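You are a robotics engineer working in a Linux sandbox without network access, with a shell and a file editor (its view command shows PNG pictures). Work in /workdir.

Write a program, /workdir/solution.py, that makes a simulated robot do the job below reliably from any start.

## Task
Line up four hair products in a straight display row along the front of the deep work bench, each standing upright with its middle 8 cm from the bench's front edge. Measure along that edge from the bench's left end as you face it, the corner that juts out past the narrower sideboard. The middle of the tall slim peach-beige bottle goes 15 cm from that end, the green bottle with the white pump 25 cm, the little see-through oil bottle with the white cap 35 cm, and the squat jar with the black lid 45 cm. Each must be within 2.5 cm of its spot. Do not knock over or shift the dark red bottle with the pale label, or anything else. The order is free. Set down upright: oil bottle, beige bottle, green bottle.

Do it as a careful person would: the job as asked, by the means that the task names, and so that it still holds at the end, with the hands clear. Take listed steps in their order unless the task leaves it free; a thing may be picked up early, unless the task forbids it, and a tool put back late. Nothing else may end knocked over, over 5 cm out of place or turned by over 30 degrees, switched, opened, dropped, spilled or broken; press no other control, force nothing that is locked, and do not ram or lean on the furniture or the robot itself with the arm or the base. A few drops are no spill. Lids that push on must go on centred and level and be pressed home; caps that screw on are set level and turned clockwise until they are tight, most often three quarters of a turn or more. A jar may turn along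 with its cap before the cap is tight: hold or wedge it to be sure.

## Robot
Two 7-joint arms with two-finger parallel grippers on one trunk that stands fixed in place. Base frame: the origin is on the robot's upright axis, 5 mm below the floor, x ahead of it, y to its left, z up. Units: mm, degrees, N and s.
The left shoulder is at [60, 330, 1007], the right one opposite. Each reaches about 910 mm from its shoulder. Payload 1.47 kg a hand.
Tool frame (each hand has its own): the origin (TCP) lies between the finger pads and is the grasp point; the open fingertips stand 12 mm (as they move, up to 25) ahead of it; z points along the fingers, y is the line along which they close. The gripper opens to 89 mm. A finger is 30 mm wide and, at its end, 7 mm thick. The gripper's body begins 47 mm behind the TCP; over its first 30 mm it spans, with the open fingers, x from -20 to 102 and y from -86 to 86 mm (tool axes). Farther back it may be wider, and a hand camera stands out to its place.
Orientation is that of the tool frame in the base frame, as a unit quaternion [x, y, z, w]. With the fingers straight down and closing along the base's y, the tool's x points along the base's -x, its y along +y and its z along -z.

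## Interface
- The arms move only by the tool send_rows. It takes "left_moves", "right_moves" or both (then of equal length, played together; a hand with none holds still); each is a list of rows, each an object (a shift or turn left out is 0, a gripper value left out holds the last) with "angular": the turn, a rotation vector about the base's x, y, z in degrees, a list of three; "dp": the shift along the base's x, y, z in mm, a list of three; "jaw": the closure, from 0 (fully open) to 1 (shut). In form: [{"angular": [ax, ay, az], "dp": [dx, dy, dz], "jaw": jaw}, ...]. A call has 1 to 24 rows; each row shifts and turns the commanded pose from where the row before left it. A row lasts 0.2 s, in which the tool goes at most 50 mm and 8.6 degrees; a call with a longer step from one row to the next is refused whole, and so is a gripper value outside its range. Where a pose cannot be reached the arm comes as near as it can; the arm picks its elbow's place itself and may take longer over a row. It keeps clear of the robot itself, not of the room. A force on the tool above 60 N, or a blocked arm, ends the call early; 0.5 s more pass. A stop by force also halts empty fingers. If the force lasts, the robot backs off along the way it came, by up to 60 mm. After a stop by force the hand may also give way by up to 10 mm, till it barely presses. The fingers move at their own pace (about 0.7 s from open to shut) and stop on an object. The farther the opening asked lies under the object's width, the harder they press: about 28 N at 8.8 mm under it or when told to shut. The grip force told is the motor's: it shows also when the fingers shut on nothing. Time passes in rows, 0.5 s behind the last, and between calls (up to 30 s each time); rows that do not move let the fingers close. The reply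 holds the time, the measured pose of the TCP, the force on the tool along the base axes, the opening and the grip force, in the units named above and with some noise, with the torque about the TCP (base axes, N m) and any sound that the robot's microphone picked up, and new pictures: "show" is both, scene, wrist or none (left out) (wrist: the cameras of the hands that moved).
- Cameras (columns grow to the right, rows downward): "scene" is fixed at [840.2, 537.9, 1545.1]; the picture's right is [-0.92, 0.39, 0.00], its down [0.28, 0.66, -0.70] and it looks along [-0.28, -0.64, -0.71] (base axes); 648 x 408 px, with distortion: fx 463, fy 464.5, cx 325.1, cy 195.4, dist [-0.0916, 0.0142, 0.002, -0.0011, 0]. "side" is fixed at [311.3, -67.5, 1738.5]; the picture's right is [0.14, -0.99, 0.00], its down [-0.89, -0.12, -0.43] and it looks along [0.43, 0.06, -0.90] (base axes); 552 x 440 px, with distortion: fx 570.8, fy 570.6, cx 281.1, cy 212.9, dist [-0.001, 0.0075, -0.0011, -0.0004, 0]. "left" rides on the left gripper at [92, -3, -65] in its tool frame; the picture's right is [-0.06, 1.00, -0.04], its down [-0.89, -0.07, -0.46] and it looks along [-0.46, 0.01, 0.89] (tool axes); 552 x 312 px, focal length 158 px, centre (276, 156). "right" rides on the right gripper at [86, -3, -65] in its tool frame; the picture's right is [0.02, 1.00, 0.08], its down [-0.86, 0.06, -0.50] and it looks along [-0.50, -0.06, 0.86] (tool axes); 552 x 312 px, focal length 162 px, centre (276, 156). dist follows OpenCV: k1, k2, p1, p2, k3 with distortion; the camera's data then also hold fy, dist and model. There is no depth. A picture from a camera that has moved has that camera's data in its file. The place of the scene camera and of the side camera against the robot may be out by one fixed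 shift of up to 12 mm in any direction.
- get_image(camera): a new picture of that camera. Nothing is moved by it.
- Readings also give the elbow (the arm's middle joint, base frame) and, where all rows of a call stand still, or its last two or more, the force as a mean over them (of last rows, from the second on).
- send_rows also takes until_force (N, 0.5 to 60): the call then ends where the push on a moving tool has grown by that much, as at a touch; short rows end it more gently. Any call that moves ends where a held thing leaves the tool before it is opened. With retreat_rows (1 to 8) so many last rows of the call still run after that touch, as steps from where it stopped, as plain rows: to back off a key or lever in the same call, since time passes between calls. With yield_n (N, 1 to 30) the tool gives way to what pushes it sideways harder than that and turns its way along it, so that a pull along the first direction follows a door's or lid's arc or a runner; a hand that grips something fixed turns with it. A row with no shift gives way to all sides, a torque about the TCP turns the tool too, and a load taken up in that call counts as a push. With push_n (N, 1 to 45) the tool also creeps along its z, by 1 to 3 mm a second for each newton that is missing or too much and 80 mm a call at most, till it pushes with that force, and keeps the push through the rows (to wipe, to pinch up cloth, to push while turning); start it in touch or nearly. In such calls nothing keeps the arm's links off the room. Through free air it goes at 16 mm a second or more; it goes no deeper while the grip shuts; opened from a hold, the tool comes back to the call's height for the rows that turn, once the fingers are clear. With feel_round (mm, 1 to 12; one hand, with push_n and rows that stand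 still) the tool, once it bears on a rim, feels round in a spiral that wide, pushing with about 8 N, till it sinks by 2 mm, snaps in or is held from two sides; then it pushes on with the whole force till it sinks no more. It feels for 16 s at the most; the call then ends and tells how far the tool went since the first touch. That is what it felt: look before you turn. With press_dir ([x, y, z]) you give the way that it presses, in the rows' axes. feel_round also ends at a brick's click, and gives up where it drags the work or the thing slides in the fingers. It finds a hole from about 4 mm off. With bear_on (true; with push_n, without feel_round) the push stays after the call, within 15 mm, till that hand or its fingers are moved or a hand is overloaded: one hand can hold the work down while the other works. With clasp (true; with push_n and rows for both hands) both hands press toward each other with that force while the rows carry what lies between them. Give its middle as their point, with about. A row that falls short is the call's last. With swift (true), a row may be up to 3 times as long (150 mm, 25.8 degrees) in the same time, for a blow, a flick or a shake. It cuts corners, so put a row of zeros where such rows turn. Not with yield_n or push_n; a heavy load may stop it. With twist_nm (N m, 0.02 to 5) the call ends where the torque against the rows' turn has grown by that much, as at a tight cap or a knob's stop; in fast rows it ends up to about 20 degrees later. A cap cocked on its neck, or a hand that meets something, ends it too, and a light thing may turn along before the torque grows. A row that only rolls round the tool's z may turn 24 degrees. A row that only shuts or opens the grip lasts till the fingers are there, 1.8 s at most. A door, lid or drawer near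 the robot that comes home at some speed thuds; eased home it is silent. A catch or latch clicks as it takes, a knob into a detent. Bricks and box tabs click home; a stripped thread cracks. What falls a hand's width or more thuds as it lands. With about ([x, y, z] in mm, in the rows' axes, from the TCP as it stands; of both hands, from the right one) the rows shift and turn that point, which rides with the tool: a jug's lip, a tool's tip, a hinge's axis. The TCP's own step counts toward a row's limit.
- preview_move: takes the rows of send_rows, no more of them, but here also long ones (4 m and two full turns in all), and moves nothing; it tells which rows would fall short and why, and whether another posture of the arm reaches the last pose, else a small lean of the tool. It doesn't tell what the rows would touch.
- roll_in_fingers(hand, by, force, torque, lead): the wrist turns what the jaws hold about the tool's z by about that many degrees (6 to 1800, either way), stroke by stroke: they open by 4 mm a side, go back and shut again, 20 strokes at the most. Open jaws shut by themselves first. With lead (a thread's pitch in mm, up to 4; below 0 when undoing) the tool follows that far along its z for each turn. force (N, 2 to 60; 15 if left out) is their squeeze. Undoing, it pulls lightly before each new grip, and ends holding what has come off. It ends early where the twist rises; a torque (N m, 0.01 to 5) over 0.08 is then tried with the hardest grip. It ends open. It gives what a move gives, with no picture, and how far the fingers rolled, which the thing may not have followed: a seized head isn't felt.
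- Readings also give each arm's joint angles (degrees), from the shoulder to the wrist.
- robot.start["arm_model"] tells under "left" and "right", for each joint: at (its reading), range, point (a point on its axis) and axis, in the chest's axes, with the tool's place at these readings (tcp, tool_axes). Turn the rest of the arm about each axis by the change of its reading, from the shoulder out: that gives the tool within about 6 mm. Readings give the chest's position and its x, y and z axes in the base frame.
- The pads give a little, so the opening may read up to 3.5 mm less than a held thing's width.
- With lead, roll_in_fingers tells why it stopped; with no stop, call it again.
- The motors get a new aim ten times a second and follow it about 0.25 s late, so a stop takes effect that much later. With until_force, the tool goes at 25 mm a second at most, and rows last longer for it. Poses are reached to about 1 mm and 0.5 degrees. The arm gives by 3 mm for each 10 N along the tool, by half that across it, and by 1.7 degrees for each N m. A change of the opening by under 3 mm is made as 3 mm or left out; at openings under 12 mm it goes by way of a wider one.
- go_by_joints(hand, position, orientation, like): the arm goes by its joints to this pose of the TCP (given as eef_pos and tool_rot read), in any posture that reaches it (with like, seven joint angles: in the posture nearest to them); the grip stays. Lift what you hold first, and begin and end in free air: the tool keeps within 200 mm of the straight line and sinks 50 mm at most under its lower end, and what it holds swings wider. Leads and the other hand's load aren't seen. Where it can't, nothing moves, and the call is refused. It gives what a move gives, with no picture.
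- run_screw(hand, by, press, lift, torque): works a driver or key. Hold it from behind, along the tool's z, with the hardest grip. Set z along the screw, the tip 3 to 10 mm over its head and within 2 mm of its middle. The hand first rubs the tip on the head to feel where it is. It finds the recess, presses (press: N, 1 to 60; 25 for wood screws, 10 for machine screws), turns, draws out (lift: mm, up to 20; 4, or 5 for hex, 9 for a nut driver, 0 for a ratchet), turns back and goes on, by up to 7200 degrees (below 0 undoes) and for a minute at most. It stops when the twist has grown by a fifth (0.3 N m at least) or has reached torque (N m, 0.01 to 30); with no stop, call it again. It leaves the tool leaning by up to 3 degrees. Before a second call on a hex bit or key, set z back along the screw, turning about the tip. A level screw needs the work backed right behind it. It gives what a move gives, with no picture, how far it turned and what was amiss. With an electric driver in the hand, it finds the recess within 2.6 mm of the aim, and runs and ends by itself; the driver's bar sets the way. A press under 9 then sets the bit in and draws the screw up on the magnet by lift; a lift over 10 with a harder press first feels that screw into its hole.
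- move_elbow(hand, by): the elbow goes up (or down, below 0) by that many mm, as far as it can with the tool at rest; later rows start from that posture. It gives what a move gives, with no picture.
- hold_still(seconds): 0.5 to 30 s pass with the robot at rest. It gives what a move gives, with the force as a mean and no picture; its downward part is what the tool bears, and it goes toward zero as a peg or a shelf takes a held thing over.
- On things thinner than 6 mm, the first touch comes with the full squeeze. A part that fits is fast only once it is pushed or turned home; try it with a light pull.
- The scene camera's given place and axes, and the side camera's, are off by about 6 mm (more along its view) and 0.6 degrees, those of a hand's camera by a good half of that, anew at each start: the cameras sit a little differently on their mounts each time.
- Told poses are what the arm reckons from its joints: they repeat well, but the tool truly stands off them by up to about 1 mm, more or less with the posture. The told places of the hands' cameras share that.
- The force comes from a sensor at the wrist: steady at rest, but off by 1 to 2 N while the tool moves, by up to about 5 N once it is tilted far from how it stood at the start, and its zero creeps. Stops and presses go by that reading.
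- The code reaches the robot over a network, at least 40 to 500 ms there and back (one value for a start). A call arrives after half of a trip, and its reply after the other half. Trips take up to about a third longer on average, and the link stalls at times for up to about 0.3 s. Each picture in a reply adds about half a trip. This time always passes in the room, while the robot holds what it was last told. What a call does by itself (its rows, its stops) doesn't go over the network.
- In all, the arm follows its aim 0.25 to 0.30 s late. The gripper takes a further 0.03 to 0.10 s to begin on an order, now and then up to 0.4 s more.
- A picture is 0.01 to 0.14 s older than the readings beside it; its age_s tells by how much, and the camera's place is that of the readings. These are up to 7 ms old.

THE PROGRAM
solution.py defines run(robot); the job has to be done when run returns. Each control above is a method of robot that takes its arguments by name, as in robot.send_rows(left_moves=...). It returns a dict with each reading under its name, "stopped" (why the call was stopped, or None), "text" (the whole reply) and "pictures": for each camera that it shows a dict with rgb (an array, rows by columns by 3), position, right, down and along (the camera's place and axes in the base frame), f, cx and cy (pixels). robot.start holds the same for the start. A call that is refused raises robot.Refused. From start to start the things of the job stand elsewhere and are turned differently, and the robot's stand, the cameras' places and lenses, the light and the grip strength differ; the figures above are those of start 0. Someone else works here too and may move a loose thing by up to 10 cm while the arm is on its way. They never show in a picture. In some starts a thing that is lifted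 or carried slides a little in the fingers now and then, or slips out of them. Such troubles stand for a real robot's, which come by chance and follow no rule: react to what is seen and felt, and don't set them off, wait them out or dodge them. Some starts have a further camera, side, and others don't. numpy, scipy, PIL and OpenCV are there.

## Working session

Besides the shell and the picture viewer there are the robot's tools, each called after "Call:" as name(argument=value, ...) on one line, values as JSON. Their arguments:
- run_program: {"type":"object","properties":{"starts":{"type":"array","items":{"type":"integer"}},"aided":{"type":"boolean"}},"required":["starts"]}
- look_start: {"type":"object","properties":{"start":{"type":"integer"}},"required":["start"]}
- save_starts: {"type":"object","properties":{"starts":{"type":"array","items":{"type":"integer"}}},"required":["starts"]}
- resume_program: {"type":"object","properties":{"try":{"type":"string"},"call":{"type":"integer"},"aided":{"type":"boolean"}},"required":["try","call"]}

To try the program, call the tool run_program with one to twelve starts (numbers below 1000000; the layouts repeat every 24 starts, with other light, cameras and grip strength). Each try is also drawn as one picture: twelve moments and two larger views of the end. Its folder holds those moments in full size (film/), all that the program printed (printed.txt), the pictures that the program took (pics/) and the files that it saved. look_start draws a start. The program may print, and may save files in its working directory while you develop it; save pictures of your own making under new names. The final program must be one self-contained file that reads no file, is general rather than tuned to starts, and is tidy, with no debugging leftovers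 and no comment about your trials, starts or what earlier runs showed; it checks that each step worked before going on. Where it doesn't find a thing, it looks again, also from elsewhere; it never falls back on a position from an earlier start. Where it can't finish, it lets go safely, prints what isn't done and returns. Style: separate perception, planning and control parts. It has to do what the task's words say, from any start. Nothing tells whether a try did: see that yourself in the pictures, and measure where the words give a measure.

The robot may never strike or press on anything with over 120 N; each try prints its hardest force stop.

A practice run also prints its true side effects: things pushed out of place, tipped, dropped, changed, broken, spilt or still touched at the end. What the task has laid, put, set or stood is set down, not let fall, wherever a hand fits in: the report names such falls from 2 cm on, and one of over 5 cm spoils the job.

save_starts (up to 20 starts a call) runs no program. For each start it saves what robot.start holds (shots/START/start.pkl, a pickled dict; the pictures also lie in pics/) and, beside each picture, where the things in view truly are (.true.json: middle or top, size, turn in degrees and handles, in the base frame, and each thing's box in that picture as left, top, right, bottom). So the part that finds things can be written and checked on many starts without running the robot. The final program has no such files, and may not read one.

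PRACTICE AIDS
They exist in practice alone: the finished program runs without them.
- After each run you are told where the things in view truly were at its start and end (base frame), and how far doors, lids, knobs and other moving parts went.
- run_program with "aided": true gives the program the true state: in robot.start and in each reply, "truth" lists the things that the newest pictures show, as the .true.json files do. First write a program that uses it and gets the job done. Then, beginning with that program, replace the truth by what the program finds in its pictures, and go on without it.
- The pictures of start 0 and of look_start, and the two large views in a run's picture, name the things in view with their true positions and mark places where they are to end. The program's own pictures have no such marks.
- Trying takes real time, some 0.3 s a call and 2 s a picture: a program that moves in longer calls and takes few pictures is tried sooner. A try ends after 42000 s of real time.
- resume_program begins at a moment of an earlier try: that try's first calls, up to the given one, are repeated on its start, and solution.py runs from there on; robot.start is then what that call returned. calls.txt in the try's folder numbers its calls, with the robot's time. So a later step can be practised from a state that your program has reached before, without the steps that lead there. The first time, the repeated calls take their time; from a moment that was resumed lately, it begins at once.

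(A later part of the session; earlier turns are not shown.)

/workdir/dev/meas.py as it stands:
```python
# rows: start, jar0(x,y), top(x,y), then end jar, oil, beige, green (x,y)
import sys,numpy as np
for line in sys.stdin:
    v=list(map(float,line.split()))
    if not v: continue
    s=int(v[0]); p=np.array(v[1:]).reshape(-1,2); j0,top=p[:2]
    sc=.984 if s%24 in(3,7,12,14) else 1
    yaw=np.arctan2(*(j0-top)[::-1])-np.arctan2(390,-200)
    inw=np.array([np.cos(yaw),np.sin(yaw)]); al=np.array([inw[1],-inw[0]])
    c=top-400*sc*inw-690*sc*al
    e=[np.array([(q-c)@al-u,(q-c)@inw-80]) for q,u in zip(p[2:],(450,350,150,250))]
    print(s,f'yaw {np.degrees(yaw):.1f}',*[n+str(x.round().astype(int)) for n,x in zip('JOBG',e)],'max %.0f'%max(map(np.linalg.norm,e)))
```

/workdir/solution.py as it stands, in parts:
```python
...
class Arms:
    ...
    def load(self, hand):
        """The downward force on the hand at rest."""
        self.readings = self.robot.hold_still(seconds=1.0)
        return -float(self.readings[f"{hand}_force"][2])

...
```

View /workdir/dev/h.png

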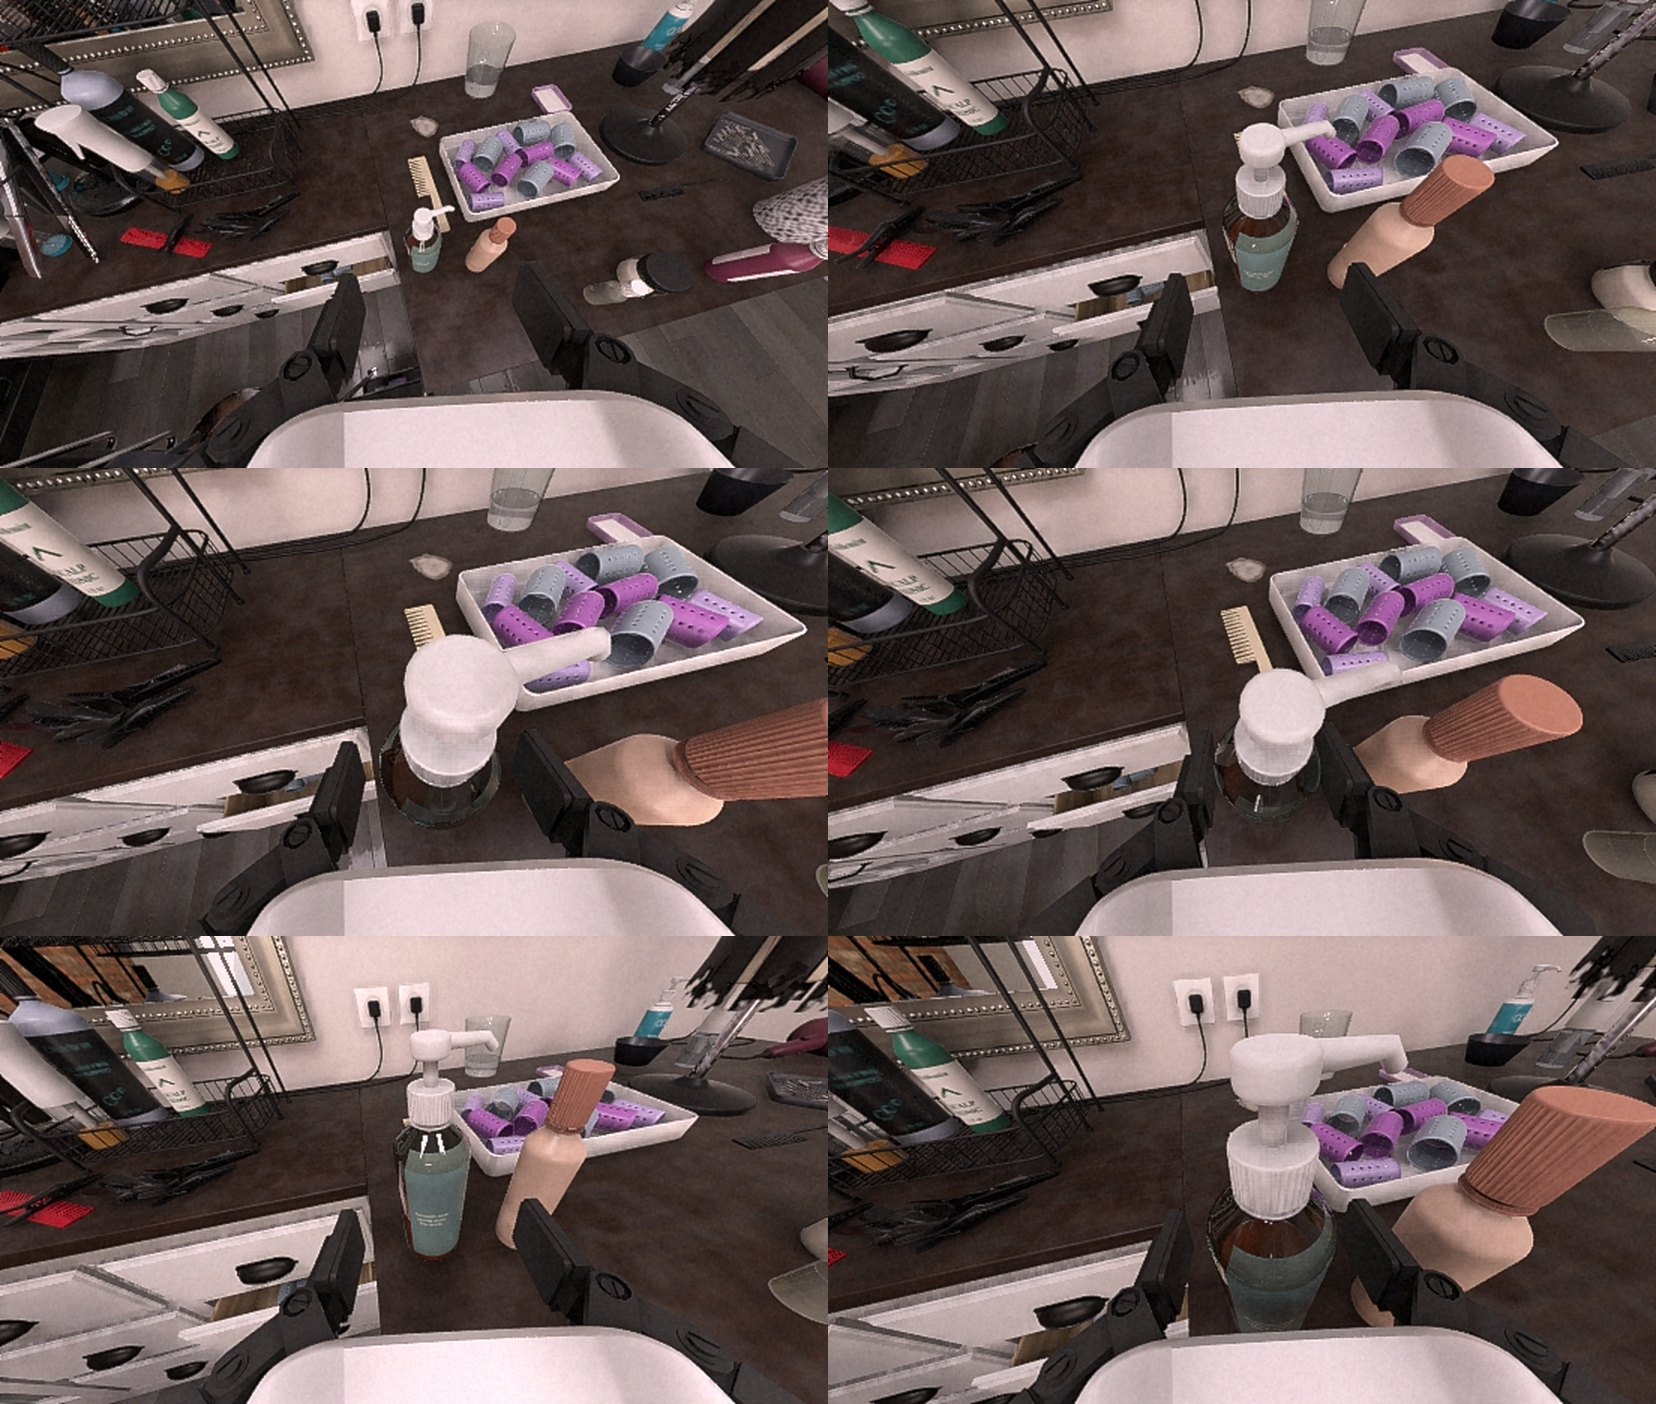

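Call:
run_program(starts=[7212,7213,7214,7215,7216,7217,7218,7219,7220,7221,7222,7223])

```text
start 7212: the program ran to its end; ended at 345 s after 186 calls; force stops 0; side effects: none; picture: runs/019_start7212/film.png
truly, at the start (base frame, mm): pomade jar middle [621.0, -433.0, 834.0], turned -40.0 degrees; work bench top top [526.0, -854.0, 805.0], turned -40.0 degrees; hair oil bottle middle [469.0, -636.0, 852.0], turned -18.0 degrees; leave-in milk bottle middle [534.0, -497.0, 893.0], turned -132.0 degrees; argan serum bottle middle [714.0, -249.0, 892.0], turned 72.0 degrees; colour rinse bottle middle [367.0, -518.0, 878.0], turned -76.0 degrees; leave-in milk bottle cap middle [534.0, -497.0, 968.0], turned -132.0 degrees; colour rinse bottle cap middle [367.0, -518.0, 943.0], turned -76.0 degrees; hair oil bottle cap middle [469.0, -636.0, 894.0], turned -18.0 degrees; pomade jar lid middle [621.0, -433.0, 860.0], turned -40.0 degrees; left nape hair section middle [488.0, -796.0, 1072.0], its own corners [[469.0, -815.0, 1181.0], [513.0, -790.0, 1181.0], [510.0, -782.0, 962.0], [467.0, -810.0, 961.0]], 8% lying open; left crown hair section middle [542.0, -789.0, 1103.0], its own corners [[516.0, -821.0, 1222.0], [558.0, -827.0, 1222.0], [564.0, -786.0, 971.0], [521.0, -780.0, 971.0]], 20% lying open; left back hair section middle [545.0, -786.0, 1072.0], its own corners [[519.0, -789.0, 1181.0], [569.0, -797.0, 1181.0], [570.0, -790.0, 961.0], [520.0, -782.0, 962.0]], 8% lying open; centre crown hair section middle [467.0, -817.0, 1103.0], its own corners [[481.0, -857.0, 1222.0], [509.0, -824.0, 1222.0], [477.0, -797.0, 972.0], [450.0, -830.0, 972.0]], 19% lying open; argan serum pump middle [720.0, -251.0, 1000.0], slid to -0.0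 (shut 0.0, open 13.0); right nape hair section middle [450.0, -842.0, 1072.0], its own corners [[448.0, -868.0, 1181.0], [465.0, -820.0, 1181.0], [460.0, -818.0, 961.0], [440.0, -865.0, 962.0]], 7% lying open
truly, at the end (base frame, mm): pomade jar middle [431.0, -479.0, 834.0], turned -120.0 degrees; work bench top top [526.0, -854.0, 805.0], turned -40.0 degrees; hair oil bottle middle [494.0, -402.0, 852.0], turned 6.0 degrees; leave-in milk bottle middle [630.0, -253.0, 893.0], turned -122.0 degrees; argan serum bottle middle [562.0, -325.0, 892.0], turned 29.0 degrees; colour rinse bottle middle [367.0, -518.0, 878.0], turned -76.0 degrees; argan serum pump middle [565.0, -331.0, 1000.0], slid to -0.0 (shut 0.0, open 13.0); colour rinse bottle cap middle [367.0, -518.0, 943.0], turned -76.0 degrees; leave-in milk bottle cap middle [630.0, -253.0, 968.0], turned -122.0 degrees; hair oil bottle cap middle [494.0, -402.0, 894.0], turned 6.0 degrees; pomade jar lid middle [431.0, -479.0, 860.0], turned -120.0 degrees
truly, parts that move: argan serum pump slides from 0 (shut) to 13 (open) mm: -0 at the start, -0 to -0 on the way, -0 at the end; wig turns from 0 (shut) to 360 (open) degrees: -0 at the start, -0 to -0 on the way, -0 at the end
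The jar has slid in the fingers; taking it anew.
Done: the beige bottle stands 7 mm from its spot.
Done: the green bottle stands 2 mm from its spot.
Done: the oil bottle stands 1 mm from its spot.
Done: the jar stands 1 mm from its spot.

start 7213: the program ran to its end; ended at 287 s after 155 calls; force stops 0; side effects: none; picture: runs/019_start7213/film.png
truly, at the start (base frame, mm): pomade jar middle [600.0, -461.0, 854.0], turned -39.0 degrees; work bench top top [510.0, -890.0, 824.0], turned -39.0 degrees; hair oil bottle middle [376.0, -661.0, 872.0], turned 70.0 degrees; leave-in milk bottle middle [700.0, -369.0, 914.0], turned 73.0 degrees; argan serum bottle middle [759.0, -268.0, 913.0], turned -8.0 degrees; colour rinse bottle middle [322.0, -602.0, 898.0], turned -31.0 degrees; colour rinse bottle cap middle [322.0, -602.0, 964.0], turned -31.0 degrees; hair oil bottle cap middle [376.0, -661.0, 914.0], turned 70.0 degrees; pomade jar lid middle [600.0, -461.0, 880.0], turned -39.0 degrees; left nape hair section middle [471.0, -832.0, 1096.0], its own corners [[452.0, -852.0, 1207.0], [496.0, -825.0, 1207.0], [493.0, -817.0, 983.0], [450.0, -846.0, 983.0]], 8% lying open; centre crown hair section middle [450.0, -854.0, 1127.0], its own corners [[464.0, -894.0, 1248.0], [492.0, -860.0, 1248.0], [460.0, -833.0, 993.0], [432.0, -867.0, 993.0]], 19% lying open; left crown hair section middle [526.0, -824.0, 1126.0], its own corners [[499.0, -857.0, 1248.0], [543.0, -863.0, 1248.0], [549.0, -821.0, 993.0], [506.0, -816.0, 993.0]], 20% lying open; left back hair section middle [529.0, -821.0, 1096.0], its own corners [[502.0, -824.0, 1207.0], [553.0, -832.0, 1207.0], [555.0, -825.0, 983.0], [504.0, -818.0, 983.0]], 7% lying open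; leave-in milk bottle cap middle [700.0, -369.0, 989.0], turned 73.0 degrees; small hair roller middle [560.0, -638.0, 846.0], turned 50.0 degrees; right nape hair section middle [433.0, -879.0, 1096.0], its own corners [[431.0, -906.0, 1207.0], [448.0, -856.0, 1207.0], [443.0, -855.0, 983.0], [423.0, -903.0, 983.0]], 7% lying open
truly, at the end (base frame, mm): pomade jar middle [410.0, -503.0, 854.0], turned -52.0 degrees; work bench top top [510.0, -890.0, 824.0], turned -39.0 degrees; hair oil bottle middle [471.0, -427.0, 872.0], turned 81.0 degrees; leave-in milk bottle middle [600.0, -272.0, 914.0], turned 79.0 degrees; argan serum bottle middle [538.0, -347.0, 913.0], turned -37.0 degrees; colour rinse bottle middle [322.0, -602.0, 898.0], turned -31.0 degrees; argan serum pump middle [535.0, -352.0, 1022.0], slid to -0.0 (shut 0.0, open 13.0); leave-in milk bottle cap middle [600.0, -272.0, 989.0], turned 79.0 degrees; hair oil bottle cap middle [471.0, -427.0, 914.0], turned 81.0 degrees; colour rinse bottle cap middle [322.0, -602.0, 964.0], turned -31.0 degrees; pomade jar lid middle [410.0, -503.0, 880.0], turned -52.0 degrees
truly, parts that move: argan serum pump slides from 0 (shut) to 13 (open) mm: -0 at the start, -0 to -0 on the way, -0 at the end; wig turns from 0 (shut) to 360 (open) degrees: -0 at the start, -0 to -0 on the way, -0 at the end; tenth roller clip jaw turns from 0 (shut) to 30 (open) degrees: -0 at the start, -0 to -0 on the way, -0 at the end; bench first drawer slides from 0 (shut) to 370 (open) mm: 0 at the start, 0 to 0 on the way, 0 at the end; thirteenth roller clip jaw turns from 0 (shut) to 30 (open) degrees: -0 at the start, -0 to -0 on the way, -0 at the end
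Done: the beige bottle stands 1 mm from its spot.
Done: the green bottle stands 3 mm from its spot.
Done: the oil bottle stands 3 mm from its spot.
Done: the jar stands 2 mm from its spot.

start 7214: the program ran to its end; ended at 461 s after 208 calls; force stops 0; side effects: none; picture: runs/019_start7214/film.png
truly, at the start (base frame, mm): pomade jar middle [844.0, 22.0, 831.0], turned 1.0 degrees; work bench top top [1046.0, -360.0, 801.0], turned 1.0 degrees; hair oil bottle middle [793.0, -300.0, 849.0], turned -180.0 degrees; leave-in milk bottle middle [822.0, -61.0, 890.0], turned -88.0 degrees; argan serum bottle middle [881.0, 180.0, 889.0], turned 84.0 degrees; colour rinse bottle middle [714.0, -248.0, 874.0], turned 38.0 degrees; colour rinse bottle cap middle [714.0, -248.0, 940.0], turned 38.0 degrees
truly, at the end (base frame, mm): pomade jar middle [730.0, -134.0, 831.0], turned -11.0 degrees; work bench top top [1046.0, -360.0, 801.0], turned 1.0 degrees; hair oil bottle middle [729.0, -32.0, 849.0], turned 156.0 degrees; leave-in milk bottle middle [728.0, 166.0, 890.0], turned -64.0 degrees; argan serum bottle middle [729.0, 66.0, 889.0], turned 31.0 degrees; colour rinse bottle middle [714.0, -248.0, 874.0], turned 38.0 degrees
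truly, parts that move: argan serum pump slides from 0 (shut) to 13 (open) mm: -0 at the start, -0 to -0 on the way, -0 at the end; thirteenth roller clip jaw turns from 0 (shut) to 30 (open) degrees: -0 at the start, -0 to -0 on the way, -0 at the end; wig turns from 0 (shut) to 360 (open) degrees: -0 at the start, -0 to -0 on the way, -0 at the end
Looking again: the oil bottle is not where it was.
Done: the beige bottle stands 1 mm from its spot.
Done: the green bottle stands 2 mm from its spot.
Done: the oil bottle stands 2 mm from its spot.
Done: the jar stands 2 mm from its spot.

start 7215: the program ran to its end; ended at 316 s after 164 calls; force stops 0; side effects: none; picture: runs/019_start7215/film.png
truly, at the start (base frame, mm): pomade jar middle [764.0, 60.0, 850.0], turned 4.0 degrees; work bench top top [993.0, -314.0, 820.0], turned 4.0 degrees; hair oil bottle middle [686.0, -331.0, 868.0], turned -149.0 degrees; leave-in milk bottle middle [800.0, -31.0, 910.0], turned -5.0 degrees; argan serum bottle middle [732.0, 159.0, 909.0], turned 41.0 degrees; colour rinse bottle middle [684.0, -222.0, 894.0], turned 55.0 degrees; colour rinse bottle cap middle [684.0, -222.0, 960.0], turned 55.0 degrees; argan serum pump middle [737.0, 154.0, 1018.0], slid to -0.0 (shut 0.0, open 13.0); hair oil bottle cap middle [686.0, -331.0, 910.0], turned -149.0 degrees
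truly, at the end (base frame, mm): pomade jar middle [656.0, -98.0, 850.0], turned -20.0 degrees; work bench top top [993.0, -314.0, 820.0], turned 4.0 degrees; hair oil bottle middle [647.0, 0.0, 868.0], turned -130.0 degrees; leave-in milk bottle middle [634.0, 201.0, 910.0], turned 13.0 degrees; argan serum bottle middle [641.0, 103.0, 909.0], turned 16.0 degrees; colour rinse bottle middle [684.0, -222.0, 894.0], turned 55.0 degrees; leave-in milk bottle cap middle [634.0, 201.0, 985.0], turned 13.0 degrees; argan serum pump middle [643.0, 97.0, 1018.0], slid to -0.0 (shut 0.0, open 13.0); colour rinse bottle cap middle [684.0, -222.0, 960.0], turned 55.0 degrees
truly, parts that move: argan serum pump slides from 0 (shut) to 13 (open) mm: -0 at the start, -0 to -0 on the way, -0 at the end; wig turns from 0 (shut) to 360 (open) degrees: -0 at the start, -0 to -0 on the way, -0 at the end; bench first drawer slides from 0 (shut) to 370 (open) mm: 0 at the start, 0 to 0 on the way, 0 at the end
Done: the beige bottle stands 2 mm from its spot.
Done: the green bottle stands 3 mm from its spot.
Done: the oil bottle stands 1 mm from its spot.
Done: the jar stands 2 mm from its spot.

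start 7216: the program ran to its end; ended at 336 s after 184 calls; force stops 0; side effects: none; picture: runs/019_start7216/film.png
truly, at the start (base frame, mm): pomade jar middle [795.0, 18.0, 850.0], turned -1.0 degrees; work bench top top [985.0, -377.0, 820.0], turned -1.0 degrees; hair oil bottle middle [750.0, -328.0, 868.0], turned -33.0 degrees; leave-in milk bottle middle [811.0, -180.0, 910.0], turned -121.0 degrees; argan serum bottle middle [763.0, 197.0, 909.0], turned -81.0 degrees; colour rinse bottle middle [614.0, -221.0, 894.0], turned -94.0 degrees; colour rinse bottle cap middle [614.0, -221.0, 961.0], turned -94.0 degrees; argan serum pump middle [757.0, 196.0, 1018.0], slid to -0.0 (shut 0.0, open 13.0)
truly, at the end (base frame, mm): pomade jar middle [673.0, -130.0, 850.0], turned -20.0 degrees; work bench top top [985.0, -377.0, 820.0], turned -1.0 degrees; hair oil bottle middle [674.0, -31.0, 868.0], turned 4.0 degrees; leave-in milk bottle middle [678.0, 169.0, 910.0], turned -101.0 degrees; argan serum bottle middle [677.0, 70.0, 909.0], turned -81.0 degrees; colour rinse bottle middle [614.0, -221.0, 894.0], turned -94.0 degrees; colour rinse bottle cap middle [614.0, -221.0, 961.0], turned -94.0 degrees; leave-in milk bottle cap middle [678.0, 169.0, 986.0], turned -101.0 degrees
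truly, parts that move: argan serum pump slides from 0 (shut) to 13 (open) mm: -0 at the start, -0 to -0 on the way, -0 at the end; wig turns from 0 (shut) to 360 (open) degrees: -0 at the start, -0 to -0 on the way, -0 at the end; bench first drawer slides from 0 (shut) to 370 (open) mm: 0 at the start, 0 to 0 on the way, 0 at the end
Done: the beige bottle stands 1 mm from its spot.
Done: the green bottle stands 1 mm from its spot.
Done: the oil bottle stands 2 mm from its spot.
Done: the jar stands 2 mm from its spot.

start 7217: the program ran to its end; ended at 340 s after 166 calls; force stops 0; side effects: none; picture: runs/019_start7217/film.png
truly, at the start (base frame, mm): pomade jar middle [755.0, 70.0, 855.0], turned 0.0 degrees; work bench top top [956.0, -319.0, 825.0], turned 0.0 degrees; hair oil bottle middle [763.0, -353.0, 873.0], turned 113.0 degrees; leave-in milk bottle middle [752.0, -101.0, 915.0], turned 96.0 degrees; argan serum bottle middle [786.0, 176.0, 914.0], turned 150.0 degrees; colour rinse bottle middle [630.0, -253.0, 899.0], turned -101.0 degrees; colour rinse bottle cap middle [630.0, -253.0, 965.0], turned -101.0 degrees; leave-in milk bottle cap middle [752.0, -101.0, 990.0], turned 96.0 degrees; hair oil bottle cap middle [763.0, -353.0, 915.0], turned 113.0 degrees; pomade jar lid middle [755.0, 70.0, 881.0], turned 0.0 degrees; argan serum pump middle [789.0, 182.0, 1023.0], slid to -0.0 (shut 0.0, open 13.0)
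truly, at the end (base frame, mm): pomade jar middle [636.0, -80.0, 855.0], turned -6.0 degrees; work bench top top [956.0, -319.0, 825.0], turned 0.0 degrees; hair oil bottle middle [636.0, 20.0, 873.0], turned 179.0 degrees; leave-in milk bottle middle [633.0, 220.0, 915.0], turned 118.0 degrees; argan serum bottle middle [635.0, 121.0, 914.0], turned 144.0 degrees; colour rinse bottle middle [630.0, -253.0, 899.0], turned -101.0 degrees; leave-in milk bottle cap middle [633.0, 220.0, 990.0], turned 118.0 degrees; colour rinse bottle cap middle [630.0, -253.0, 965.0], turned -101.0 degrees; argan serum pump middle [639.0, 127.0, 1023.0], slid to -0.0 (shut 0.0, open 13.0)
truly, parts that move: argan serum pump slides from 0 (shut) to 13 (open) mm: -0 at the start, -0 to -0 on the way, -0 at the end; wig turns from 0 (shut) to 360 (open) degrees: -0 at the start, -0 to -0 on the way, -0 at the end; bench first drawer slides from 0 (shut) to 370 (open) mm: 0 at the start, 0 to 0 on the way, 0 at the end; tenth roller clip jaw turns from 0 (shut) to 30 (open) degrees: -0 at the start, -0 to -0 on the way, -0 at the end; seventh roller clip jaw turns from 0 (shut) to 30 (open) degrees: -0 at the start, -0 to -0 on the way, -0 at the end; thirteenth roller clip jaw turns from 0 (shut) to 30 (open) degrees: -0 at the start, -0 to -0 on the way, -0 at the end
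Done: the beige bottle stands 2 mm from its spot.
Done: the green bottle stands 2 mm from its spot.
Done: the oil bottle stands 1 mm from its spot.
Done: the jar stands 1 mm from its spot.

start 7218: the program ran to its end; ended at 394 s after 195 calls; force stops 0; side effects: none; picture: runs/019_start7218/film.png
truly, at the start (base frame, mm): pomade jar middle [795.0, 70.0, 842.0], turned 0.0 degrees; work bench top top [996.0, -319.0, 812.0], turned 0.0 degrees; hair oil bottle middle [781.0, -226.0, 860.0], turned -63.0 degrees; leave-in milk bottle middle [778.0, -74.0, 902.0], turned 150.0 degrees; argan serum bottle middle [788.0, 321.0, 901.0], turned -115.0 degrees; colour rinse bottle middle [682.0, -228.0, 886.0], turned -109.0 degrees; colour rinse bottle cap middle [682.0, -228.0, 953.0], turned -109.0 degrees; leave-in milk bottle cap middle [778.0, -74.0, 978.0], turned 150.0 degrees
truly, at the end (base frame, mm): pomade jar middle [676.0, -81.0, 842.0], turned -12.0 degrees; work bench top top [996.0, -319.0, 812.0], turned 0.0 degrees; hair oil bottle middle [674.0, 19.0, 860.0], turned -69.0 degrees; leave-in milk bottle middle [672.0, 220.0, 902.0], turned 175.0 degrees; argan serum bottle middle [674.0, 120.0, 901.0], turned -127.0 degrees; colour rinse bottle middle [682.0, -228.0, 886.0], turned -109.0 degrees; leave-in milk bottle cap middle [672.0, 220.0, 978.0], turned 175.0 degrees; argan serum pump middle [669.0, 124.0, 1010.0], slid to -0.0 (shut 0.0, open 13.0); colour rinse bottle cap middle [682.0, -228.0, 953.0], turned -109.0 degrees
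truly, parts that move: argan serum pump slides from 0 (shut) to 13 (open) mm: -0 at the start, -0 to -0 on the way, -0 at the end; fourth sectioning clip jaw turns from 0 (shut) to 27 (open) degrees: -0 at the start, -0 to -0 on the way, -0 at the end; wig turns from 0 (shut) to 360 (open) degrees: -0 at the start, -0 to -0 on the way, -0 at the end
The jar has slid in the fingers; taking it anew.
Done: the beige bottle stands 2 mm from its spot.
Done: the green bottle stands 2 mm from its spot.
Done: the oil bottle stands 2 mm from its spot.
Done: the jar stands 1 mm from its spot.

start 7219: the program ran to its end; ended at 357 s after 178 calls; force stops 0; side effects: none; picture: runs/019_start7219/film.png
truly, at the start (base frame, mm): pomade jar middle [789.0, 5.0, 854.0], turned -5.0 degrees; work bench top top [951.0, -402.0, 824.0], turned -5.0 degrees; hair oil bottle middle [792.0, -271.0, 872.0], turned 168.0 degrees; leave-in milk bottle middle [737.0, -104.0, 914.0], turned 50.0 degrees; argan serum bottle middle [848.0, 229.0, 913.0], turned 43.0 degrees; colour rinse bottle middle [638.0, -276.0, 898.0], turned -55.0 degrees; colour rinse bottle cap middle [638.0, -276.0, 965.0], turned -55.0 degrees; leave-in milk bottle cap middle [737.0, -104.0, 990.0], turned 50.0 degrees
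truly, at the end (base frame, mm): pomade jar middle [657.0, -136.0, 854.0], turned -6.0 degrees; work bench top top [951.0, -402.0, 824.0], turned -5.0 degrees; hair oil bottle middle [665.0, -37.0, 872.0], turned -175.0 degrees; leave-in milk bottle middle [685.0, 162.0, 914.0], turned 68.0 degrees; argan serum bottle middle [678.0, 64.0, 913.0], turned 37.0 degrees; colour rinse bottle middle [638.0, -276.0, 898.0], turned -55.0 degrees; colour rinse bottle cap middle [638.0, -276.0, 965.0], turned -55.0 degrees; leave-in milk bottle cap middle [685.0, 162.0, 990.0], turned 68.0 degrees
truly, parts that move: argan serum pump slides from 0 (shut) to 13 (open) mm: -0 at the start, -0 to -0 on the way, -0 at the end; wig turns from 0 (shut) to 360 (open) degrees: -0 at the start, -0 to -0 on the way, -0 at the end
Done: the beige bottle stands 2 mm from its spot.
Done: the green bottle stands 4 mm from its spot.
Done: the oil bottle stands 1 mm from its spot.
Done: the jar stands 2 mm from its spot.

start 7220: the program ran to its end; ended at 404 s after 192 calls; force stops 0; side effects: none; picture: runs/019_start7220/film.png
truly, at the start (base frame, mm): pomade jar middle [837.0, 24.0, 855.0], turned -3.0 degrees; work bench top top [1017.0, -376.0, 825.0], turned -3.0 degrees; hair oil bottle middle [670.0, -345.0, 873.0], turned 140.0 degrees; leave-in milk bottle middle [798.0, -54.0, 915.0], turned 61.0 degrees; argan serum bottle middle [781.0, 255.0, 914.0], turned -118.0 degrees; colour rinse bottle middle [697.0, -231.0, 899.0], turned -146.0 degrees; colour rinse bottle cap middle [697.0, -231.0, 965.0], turned -146.0 degrees; hair oil bottle cap middle [670.0, -345.0, 915.0], turned 140.0 degrees; argan serum pump middle [776.0, 258.0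, 1023.0], slid to -0.0 (shut 0.0, open 13.0)
truly, at the end (base frame, mm): pomade jar middle [708.0, -120.0, 855.0], turned -18.0 degrees; work bench top top [1017.0, -376.0, 825.0], turned -3.0 degrees; hair oil bottle middle [716.0, -22.0, 873.0], turned 139.0 degrees; leave-in milk bottle middle [727.0, 178.0, 915.0], turned 128.0 degrees; argan serum bottle middle [723.0, 77.0, 914.0], turned -130.0 degrees; colour rinse bottle middle [697.0, -231.0, 899.0], turned -146.0 degrees; colour rinse bottle cap middle [697.0, -231.0, 965.0], turned -146.0 degrees
truly, parts that move: argan serum pump slides from 0 (shut) to 13 (open) mm: -0 at the start, -0 to -0 on the way, -0 at the end; wig turns from 0 (shut) to 360 (open) degrees: -0 at the start, -0 to -0 on the way, -0 at the end; bench first drawer slides from 0 (shut) to 370 (open) mm: 0 at the start, 0 to 0 on the way, 0 at the end
Done: the beige bottle stands 2 mm from its spot.
Done: the green bottle stands 3 mm from its spot.
Done: the oil bottle stands 3 mm from its spot.
Done: the jar stands 3 mm from its spot.

start 7221: the program ran to its end; ended at 359 s after 195 calls; force stops 0; side effects: none; picture: runs/019_start7221/film.png
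truly, at the start (base frame, mm): pomade jar middle [793.0, 56.0, 841.0], turned 0.0 degrees; work bench top top [990.0, -335.0, 811.0], turned 0.0 degrees; hair oil bottle middle [754.0, -335.0, 859.0], turned 9.0 degrees; leave-in milk bottle middle [787.0, -187.0, 901.0], turned -68.0 degrees; argan serum bottle middle [814.0, 322.0, 900.0], turned -128.0 degrees; colour rinse bottle middle [631.0, -405.0, 885.0], turned -156.0 degrees; colour rinse bottle cap middle [631.0, -405.0, 951.0], turned -156.0 degrees; leave-in milk bottle cap middle [787.0, -187.0, 976.0], turned -68.0 degrees
truly, at the end (base frame, mm): pomade jar middle [674.0, -95.0, 841.0], turned -6.0 degrees; work bench top top [990.0, -335.0, 811.0], turned 0.0 degrees; hair oil bottle middle [671.0, 3.0, 859.0], turned 51.0 degrees; leave-in milk bottle middle [675.0, 205.0, 901.0], turned -31.0 degrees; argan serum bottle middle [675.0, 104.0, 900.0], turned -146.0 degrees; colour rinse bottle middle [631.0, -405.0, 885.0], turned -156.0 degrees; colour rinse bottle cap middle [631.0, -405.0, 951.0], turned -156.0 degrees; leave-in milk bottle cap middle [675.0, 205.0, 976.0], turned -31.0 degrees; argan serum pump middle [671.0, 110.0, 1009.0], slid to -0.0 (shut 0.0, open 13.0)
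truly, parts that move: argan serum pump slides from 0 (shut) to 13 (open) mm: -0 at the start, -0 to -0 on the way, -0 at the end; wig turns from 0 (shut) to 360 (open) degrees: -0 at the start, -0 to -0 on the way, -0 at the end; tenth roller clip jaw turns from 0 (shut) to 30 (open) degrees: -0 at the start, -0 to -0 on the way, -0 at the end; seventh roller clip jaw turns from 0 (shut) to 30 (open) degrees: -0 at the start, -0 to -0 on the way, -0 at the end; thirteenth roller clip jaw turns from 0 (shut) to 30 (open) degrees: -0 at the start, -0 to -0 on the way, -0 at the end
Done: the beige bottle stands 2 mm from its spot.
Done: the green bottle stands 1 mm from its spot.
Done: the oil bottle stands 3 mm from its spot.
Done: the jar stands 0 mm from its spot.

start 7222: the program ran to its end; ended at 433 s after 226 calls; force stops 0; side effects: none; picture: runs/019_start7222/film.png
truly, at the start (base frame, mm): pomade jar middle [793.0, 66.0, 839.0], turned 3.0 degrees; work bench top top [1011.0, -315.0, 809.0], turned 3.0 degrees; hair oil bottle middle [719.0, -234.0, 857.0], turned -64.0 degrees; leave-in milk bottle middle [808.0, -44.0, 899.0], turned 3.0 degrees; argan serum bottle middle [732.0, 241.0, 898.0], turned -8.0 degrees; colour rinse bottle middle [718.0, -342.0, 883.0], turned -98.0 degrees; argan serum pump middle [731.0, 235.0, 1007.0], slid to -0.0 (shut 0.0, open 13.0); hair oil bottle cap middle [719.0, -234.0, 899.0], turned -64.0 degrees; colour rinse bottle cap middle [718.0, -342.0, 949.0], turned -98.0 degrees
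truly, at the end (base frame, mm): pomade jar middle [681.0, -89.0, 839.0], turned -9.0 degrees; work bench top top [1011.0, -315.0, 809.0], turned 3.0 degrees; hair oil bottle middle [677.0, 10.0, 857.0], turned -28.0 degrees; leave-in milk bottle middle [665.0, 210.0, 899.0], turned 15.0 degrees; argan serum bottle middle [672.0, 111.0, 898.0], turned -6.0 degrees; colour rinse bottle middle [718.0, -342.0, 883.0], turned -98.0 degrees; leave-in milk bottle cap middle [665.0, 210.0, 974.0], turned 15.0 degrees; argan serum pump middle [671.0, 105.0, 1007.0], slid to -0.0 (shut 0.0, open 13.0)
truly, parts that move: argan serum pump slides from 0 (shut) to 13 (open) mm: -0 at the start, -0 to -0 on the way, -0 at the end; wig turns from 0 (shut) to 360 (open) degrees: -0 at the start, -0 to -0 on the way, -0 at the end; bench first drawer slides from 0 (shut) to 370 (open) mm: 0 at the start, 0 to 0 on the way, 0 at the end
Looking again: the green bottle was held up on its way (it came to rest beside its aim).
Done: the beige bottle stands 1 mm from its spot.
Done: the green bottle stands 1 mm from its spot.
Done: the oil bottle stands 1 mm from its spot.
Done: the jar stands 1 mm from its spot.

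start 7223: the program ran to its end; ended at 415 s after 210 calls; force stops 0; side effects: none; picture: runs/019_start7223/film.png
truly, at the start (base frame, mm): pomade jar middle [634.0, -429.0, 839.0], turned -38.0 degrees; work bench top top [551.0, -860.0, 809.0], turned -38.0 degrees; hair oil bottle middle [394.0, -726.0, 857.0], turned 129.0 degrees; leave-in milk bottle middle [560.0, -318.0, 899.0], turned -154.0 degrees; argan serum bottle middle [758.0, -235.0, 898.0], turned 3.0 degrees; colour rinse bottle middle [414.0, -581.0, 883.0], turned 88.0 degrees; colour rinse bottle cap middle [414.0, -581.0, 949.0], turned 88.0 degrees; hair oil bottle cap middle [394.0, -726.0, 899.0], turned 129.0 degrees; leave-in milk bottle cap middle [560.0, -318.0, 974.0], turned -154.0 degrees; left nape hair section middle [511.0, -803.0, 1081.0], its own corners [[492.0, -822.0, 1192.0], [536.0, -795.0, 1192.0], [533.0, -787.0, 968.0], [490.0, -817.0, 968.0]], 8% lying open; centre crown hair section middle [491.0, -825.0, 1112.0], its own corners [[506.0, -865.0, 1233.0], [533.0, -830.0, 1233.0], [500.0, -804.0, 979.0], [473.0, -838.0, 978.0]], 19% lying open; left back hair section middle [569.0, -790.0, 1081.0], its own corners [[542.0, -794.0, 1192.0], [594.0, -801.0, 1192.0], [596.0, -793.0, 968.0], [544.0, -787.0, 968.0]], 7% lying open; pomade jar lid middle [634.0, -429.0, 865.0], turned -38.0 degrees; left crown hair section middle [566.0, -793.0, 1112.0], its own corners [[540.0, -827.0, 1233.0], [584.0, -832.0, 1233.0], [589.0, -790.0, 978.0], [546.0, -786.0, 978.0]], 20% lying open; right nape hair section middle [474.0, -850.0, 1081.0], its own corners [[472.0, -877.0, 1192.0], [489.0, -827.0, 1192.0], [483.0, -826.0, 968.0], [464.0, -874.0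, 968.0]], 7% lying open; rat-tail comb middle [438.0, -774.0, 811.0], turned 44.0 degrees
truly, at the end (base frame, mm): pomade jar middle [444.0, -477.0, 839.0], turned -62.0 degrees; work bench top top [551.0, -860.0, 809.0], turned -38.0 degrees; hair oil bottle middle [503.0, -399.0, 857.0], turned 147.0 degrees; leave-in milk bottle middle [632.0, -242.0, 899.0], turned -149.0 degrees; argan serum bottle middle [569.0, -320.0, 898.0], turned -20.0 degrees; colour rinse bottle middle [414.0, -581.0, 883.0], turned 88.0 degrees; argan serum pump middle [567.0, -326.0, 1007.0], slid to -0.0 (shut 0.0, open 13.0); leave-in milk bottle cap middle [632.0, -242.0, 974.0], turned -149.0 degrees; hair oil bottle cap middle [503.0, -399.0, 899.0], turned 147.0 degrees; colour rinse bottle cap middle [414.0, -581.0, 949.0], turned 88.0 degrees; pomade jar lid middle [444.0, -477.0, 865.0], turned -62.0 degrees
truly, parts that move: wig turns from 0 (shut) to 360 (open) degrees: -0 at the start, -0 to -0 on the way, -0 at the end; argan serum pump slides from 0 (shut) to 13 (open) mm: -0 at the start, -0 to -0 on the way, -0 at the end; fourth sectioning clip jaw turns from 0 (shut) to 27 (open) degrees: -0 at the start, -0 to -0 on the way, -0 at the end; bench first drawer slides from 0 (shut) to 370 (open) mm: 0 at the start, 0 to 0 on the way, 0 at the end
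Looking again: the green bottle is not between the fingers.
Done: the beige bottle stands 2 mm from its spot.
Done: the green bottle stands 1 mm from its spot.
Done: the oil bottle stands 6 mm from its spot.
Done: the jar stands 3 mm from its spot.
```

```bash
cd /workdir && cp solution.py dev/final_v1.py && python dev/meas.py <<'E'
7212 621 -433 526 -854 431 -479 494 -402 630 -253 562 -325
7213 600 -461 510 -890 410 -503 471 -427 600 -272 538 -347
7214 844 22 1046 -360 730 -134 729 -32 728 166 729 66
7215 764 60 993 -314 656 -98 647 0 634 201 641 103
7216 795 18 985 -377 673 -130 674 -31 678 169 677 70
7217 755 70 956 -319 636 -80 636 20 633 220 635 121
7218 795 70 996 -319 676 -81 674 19 672 220 674 120
7219 789 5 951 -402 657 -136 665 -37 685 162 678 64
7220 837 24 1017 -376 708 -120 716 -22 727 178 723 77
7221 793 56 990 -335 674 -95 671 3 675 205 675 104
7222 793 66 1011 -315 681 -89 677 10 665 210 672 111
7223 634 -429 551 -860 444 -477 503 -399 632 -242 569 -320
E
for s in 7214 7222 7223; do echo; echo $s; ls runs/019_start$s/pics | grep png | sed 's/.png//' | tr '\n' ' '; done
cat > dev/sheet.py <<'E'
import sys,glob,os,json
from PIL import Image,ImageDraw
d=glob.glob(f'/workdir/runs/*start{sys.argv[1]}')[-1]+'/pics/'
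a,b=int(sys.argv[2]),int(sys.argv[3]); cols=int(sys.argv[4]) if len(sys.argv)>4 else 3
n=[f for f in sorted(os.listdir(d)) if f.endswith('png') and a<=int(f[:3])<=b]
W=Image.new('RGB',(cols*552,-(-len(n)//cols)*312))
for i,x in enumerate(n):
    im=Image.open(d+x).convert('RGB'); ImageDraw.Draw(im).text((4,4),x+str(json.load(open(d+x[:-3]+'json'))['position']),fill=(255,255,0)); W.paste(im,((i%cols)*552,(i//cols)*312))
W.save('/workdir/dev/h.png')
E
```

```text
7212 yaw -39.9 J[2 0] O[ 3 -1] B[1 8] G[0 2] max 8
7213 yaw -39.0 J[ 2 -1] O[ 5 -2] B[3 1] G[0 0] max 5
7214 yaw 0.7 J[-1  0] O[-3  1] B[-1  2] G[-1  2] max 3
7215 yaw 4.3 J[-1  0] O[ 1 -1] B[-1  1] G[-2  0] max 2
7216 yaw -1.5 J[1 2] O[2 0] B[ 2 -1] G[1 1] max 2
7217 yaw 0.2 J[0 1] O[0 1] B[ 0 -1] G[-1  0] max 1
7218 yaw 0.2 J[1 1] O[ 1 -1] B[ 0 -2] G[ 0 -1] max 2
7219 yaw -5.4 J[3 2] O[4 1] B[4 2] G[2 4] max 4
7220 yaw -2.9 J[ 0 -2] O[2 1] B[2 2] G[3 3] max 4
7221 yaw -0.4 J[2 2] O[ 4 -1] B[2 1] G[3 2] max 5
7222 yaw 2.6 J[-1  1] O[0 1] B[ 0 -2] G[-1  1] max 2
7223 yaw -38.0 J[4 0] O[ 7 -2] B[3 3] G[4 1] max 7

7214
000_left 000_right 000_scene 000_side 009_left 010_right 013_left 017_left 022_right 026_right 030_right 033_left 034_right 038_left 042_left 045_left 053_left 057_left 061_left 065_left 070_left 077_left 080_left 083_left 090_left 094_left 097_left 102_left 110_right 113_right 115_right 125_right 131_right 136_right 142_right 147_right 154_left 157_left 160_left 165_right 168_right 171_right 173_left 174_right 179_left 182_left 184_left 191_left 195_left 198_left 202_left 207_left 210_left 212_left 219_left 222_left 226_left 230_left 233_left 237_right 240_right 244_right 246_left 247_right 
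7222
000_left 000_right 000_scene 000_side 009_left 010_right 013_left 016_left 022_right 025_right 029_right 031_left 032_right 036_left 040_left 042_left 050_left 055_left 059_left 068_left 072_left 077_right 080_right 084_right 086_left 087_right 091_right 094_right 097_right 104_right 107_right 112_right 119_left 122_left 125_left 132_left 136_left 139_left 143_left 149_left 152_left 155_left 161_left 165_left 168_left 172_left 176_left 182_right 185_right 187_right 194_right 197_right 201_right 204_right 208_right 213_right 216_right 218_right 227_right 232_right 238_right 242_right 247_left 250_left 254_right 257_right 260_right 262_left 263_right 
7223
000_left 000_right 000_scene 000_side 009_left 010_right 013_right 016_right 020_right 024_right 027_right 030_left 031_right 035_left 039_left 041_left 049_left 053_left 057_left 062_left 070_right 074_right 076_right 084_right 087_right 091_right 096_right 102_right 106_right 108_right 118_right 124_right 130_right 135_right 140_right 146_right 149_right 151_right 157_right 160_right 164_right 167_right 170_right 172_left 173_right 178_right 181_right 183_right 190_right 194_right 197_right 201_right 207_left 210_left 212_left 219_left 222_left 227_left 231_right 234_right 237_right 240_right 244_right 246_left 247_right 
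```

```bash
cd /workdir && python dev/sheet.py 7214 110 160 && cp dev/h.png dev/h1.png && python dev/sheet.py 7222 36 68 && cp dev/h.png dev/h2.png && python dev/sheet.py 7223 146 183 && cp dev/h.png dev/h3.png; sed -n 34,52p runs/019_start7222/calls.txt
```

```text
34 73.5 s get_image
35 75.4 s hold_still
36 77.8 s send_rows
37 79.2 s send_rows
38 80.9 s hold_still
39 85.3 s send_rows
40 85.5 s get_image
41 87.4 s hold_still
42 92.8 s send_rows
43 93.0 s get_image
44 94.9 s hold_still
45 98.5 s send_rows
46 98.6 s get_image
47 100.5 s hold_still
48 103.4 s send_rows
49 105.0 s send_rows
50 108.7 s send_rows
51 112.1 s send_rows
52 116.4 s go_by_joints
```

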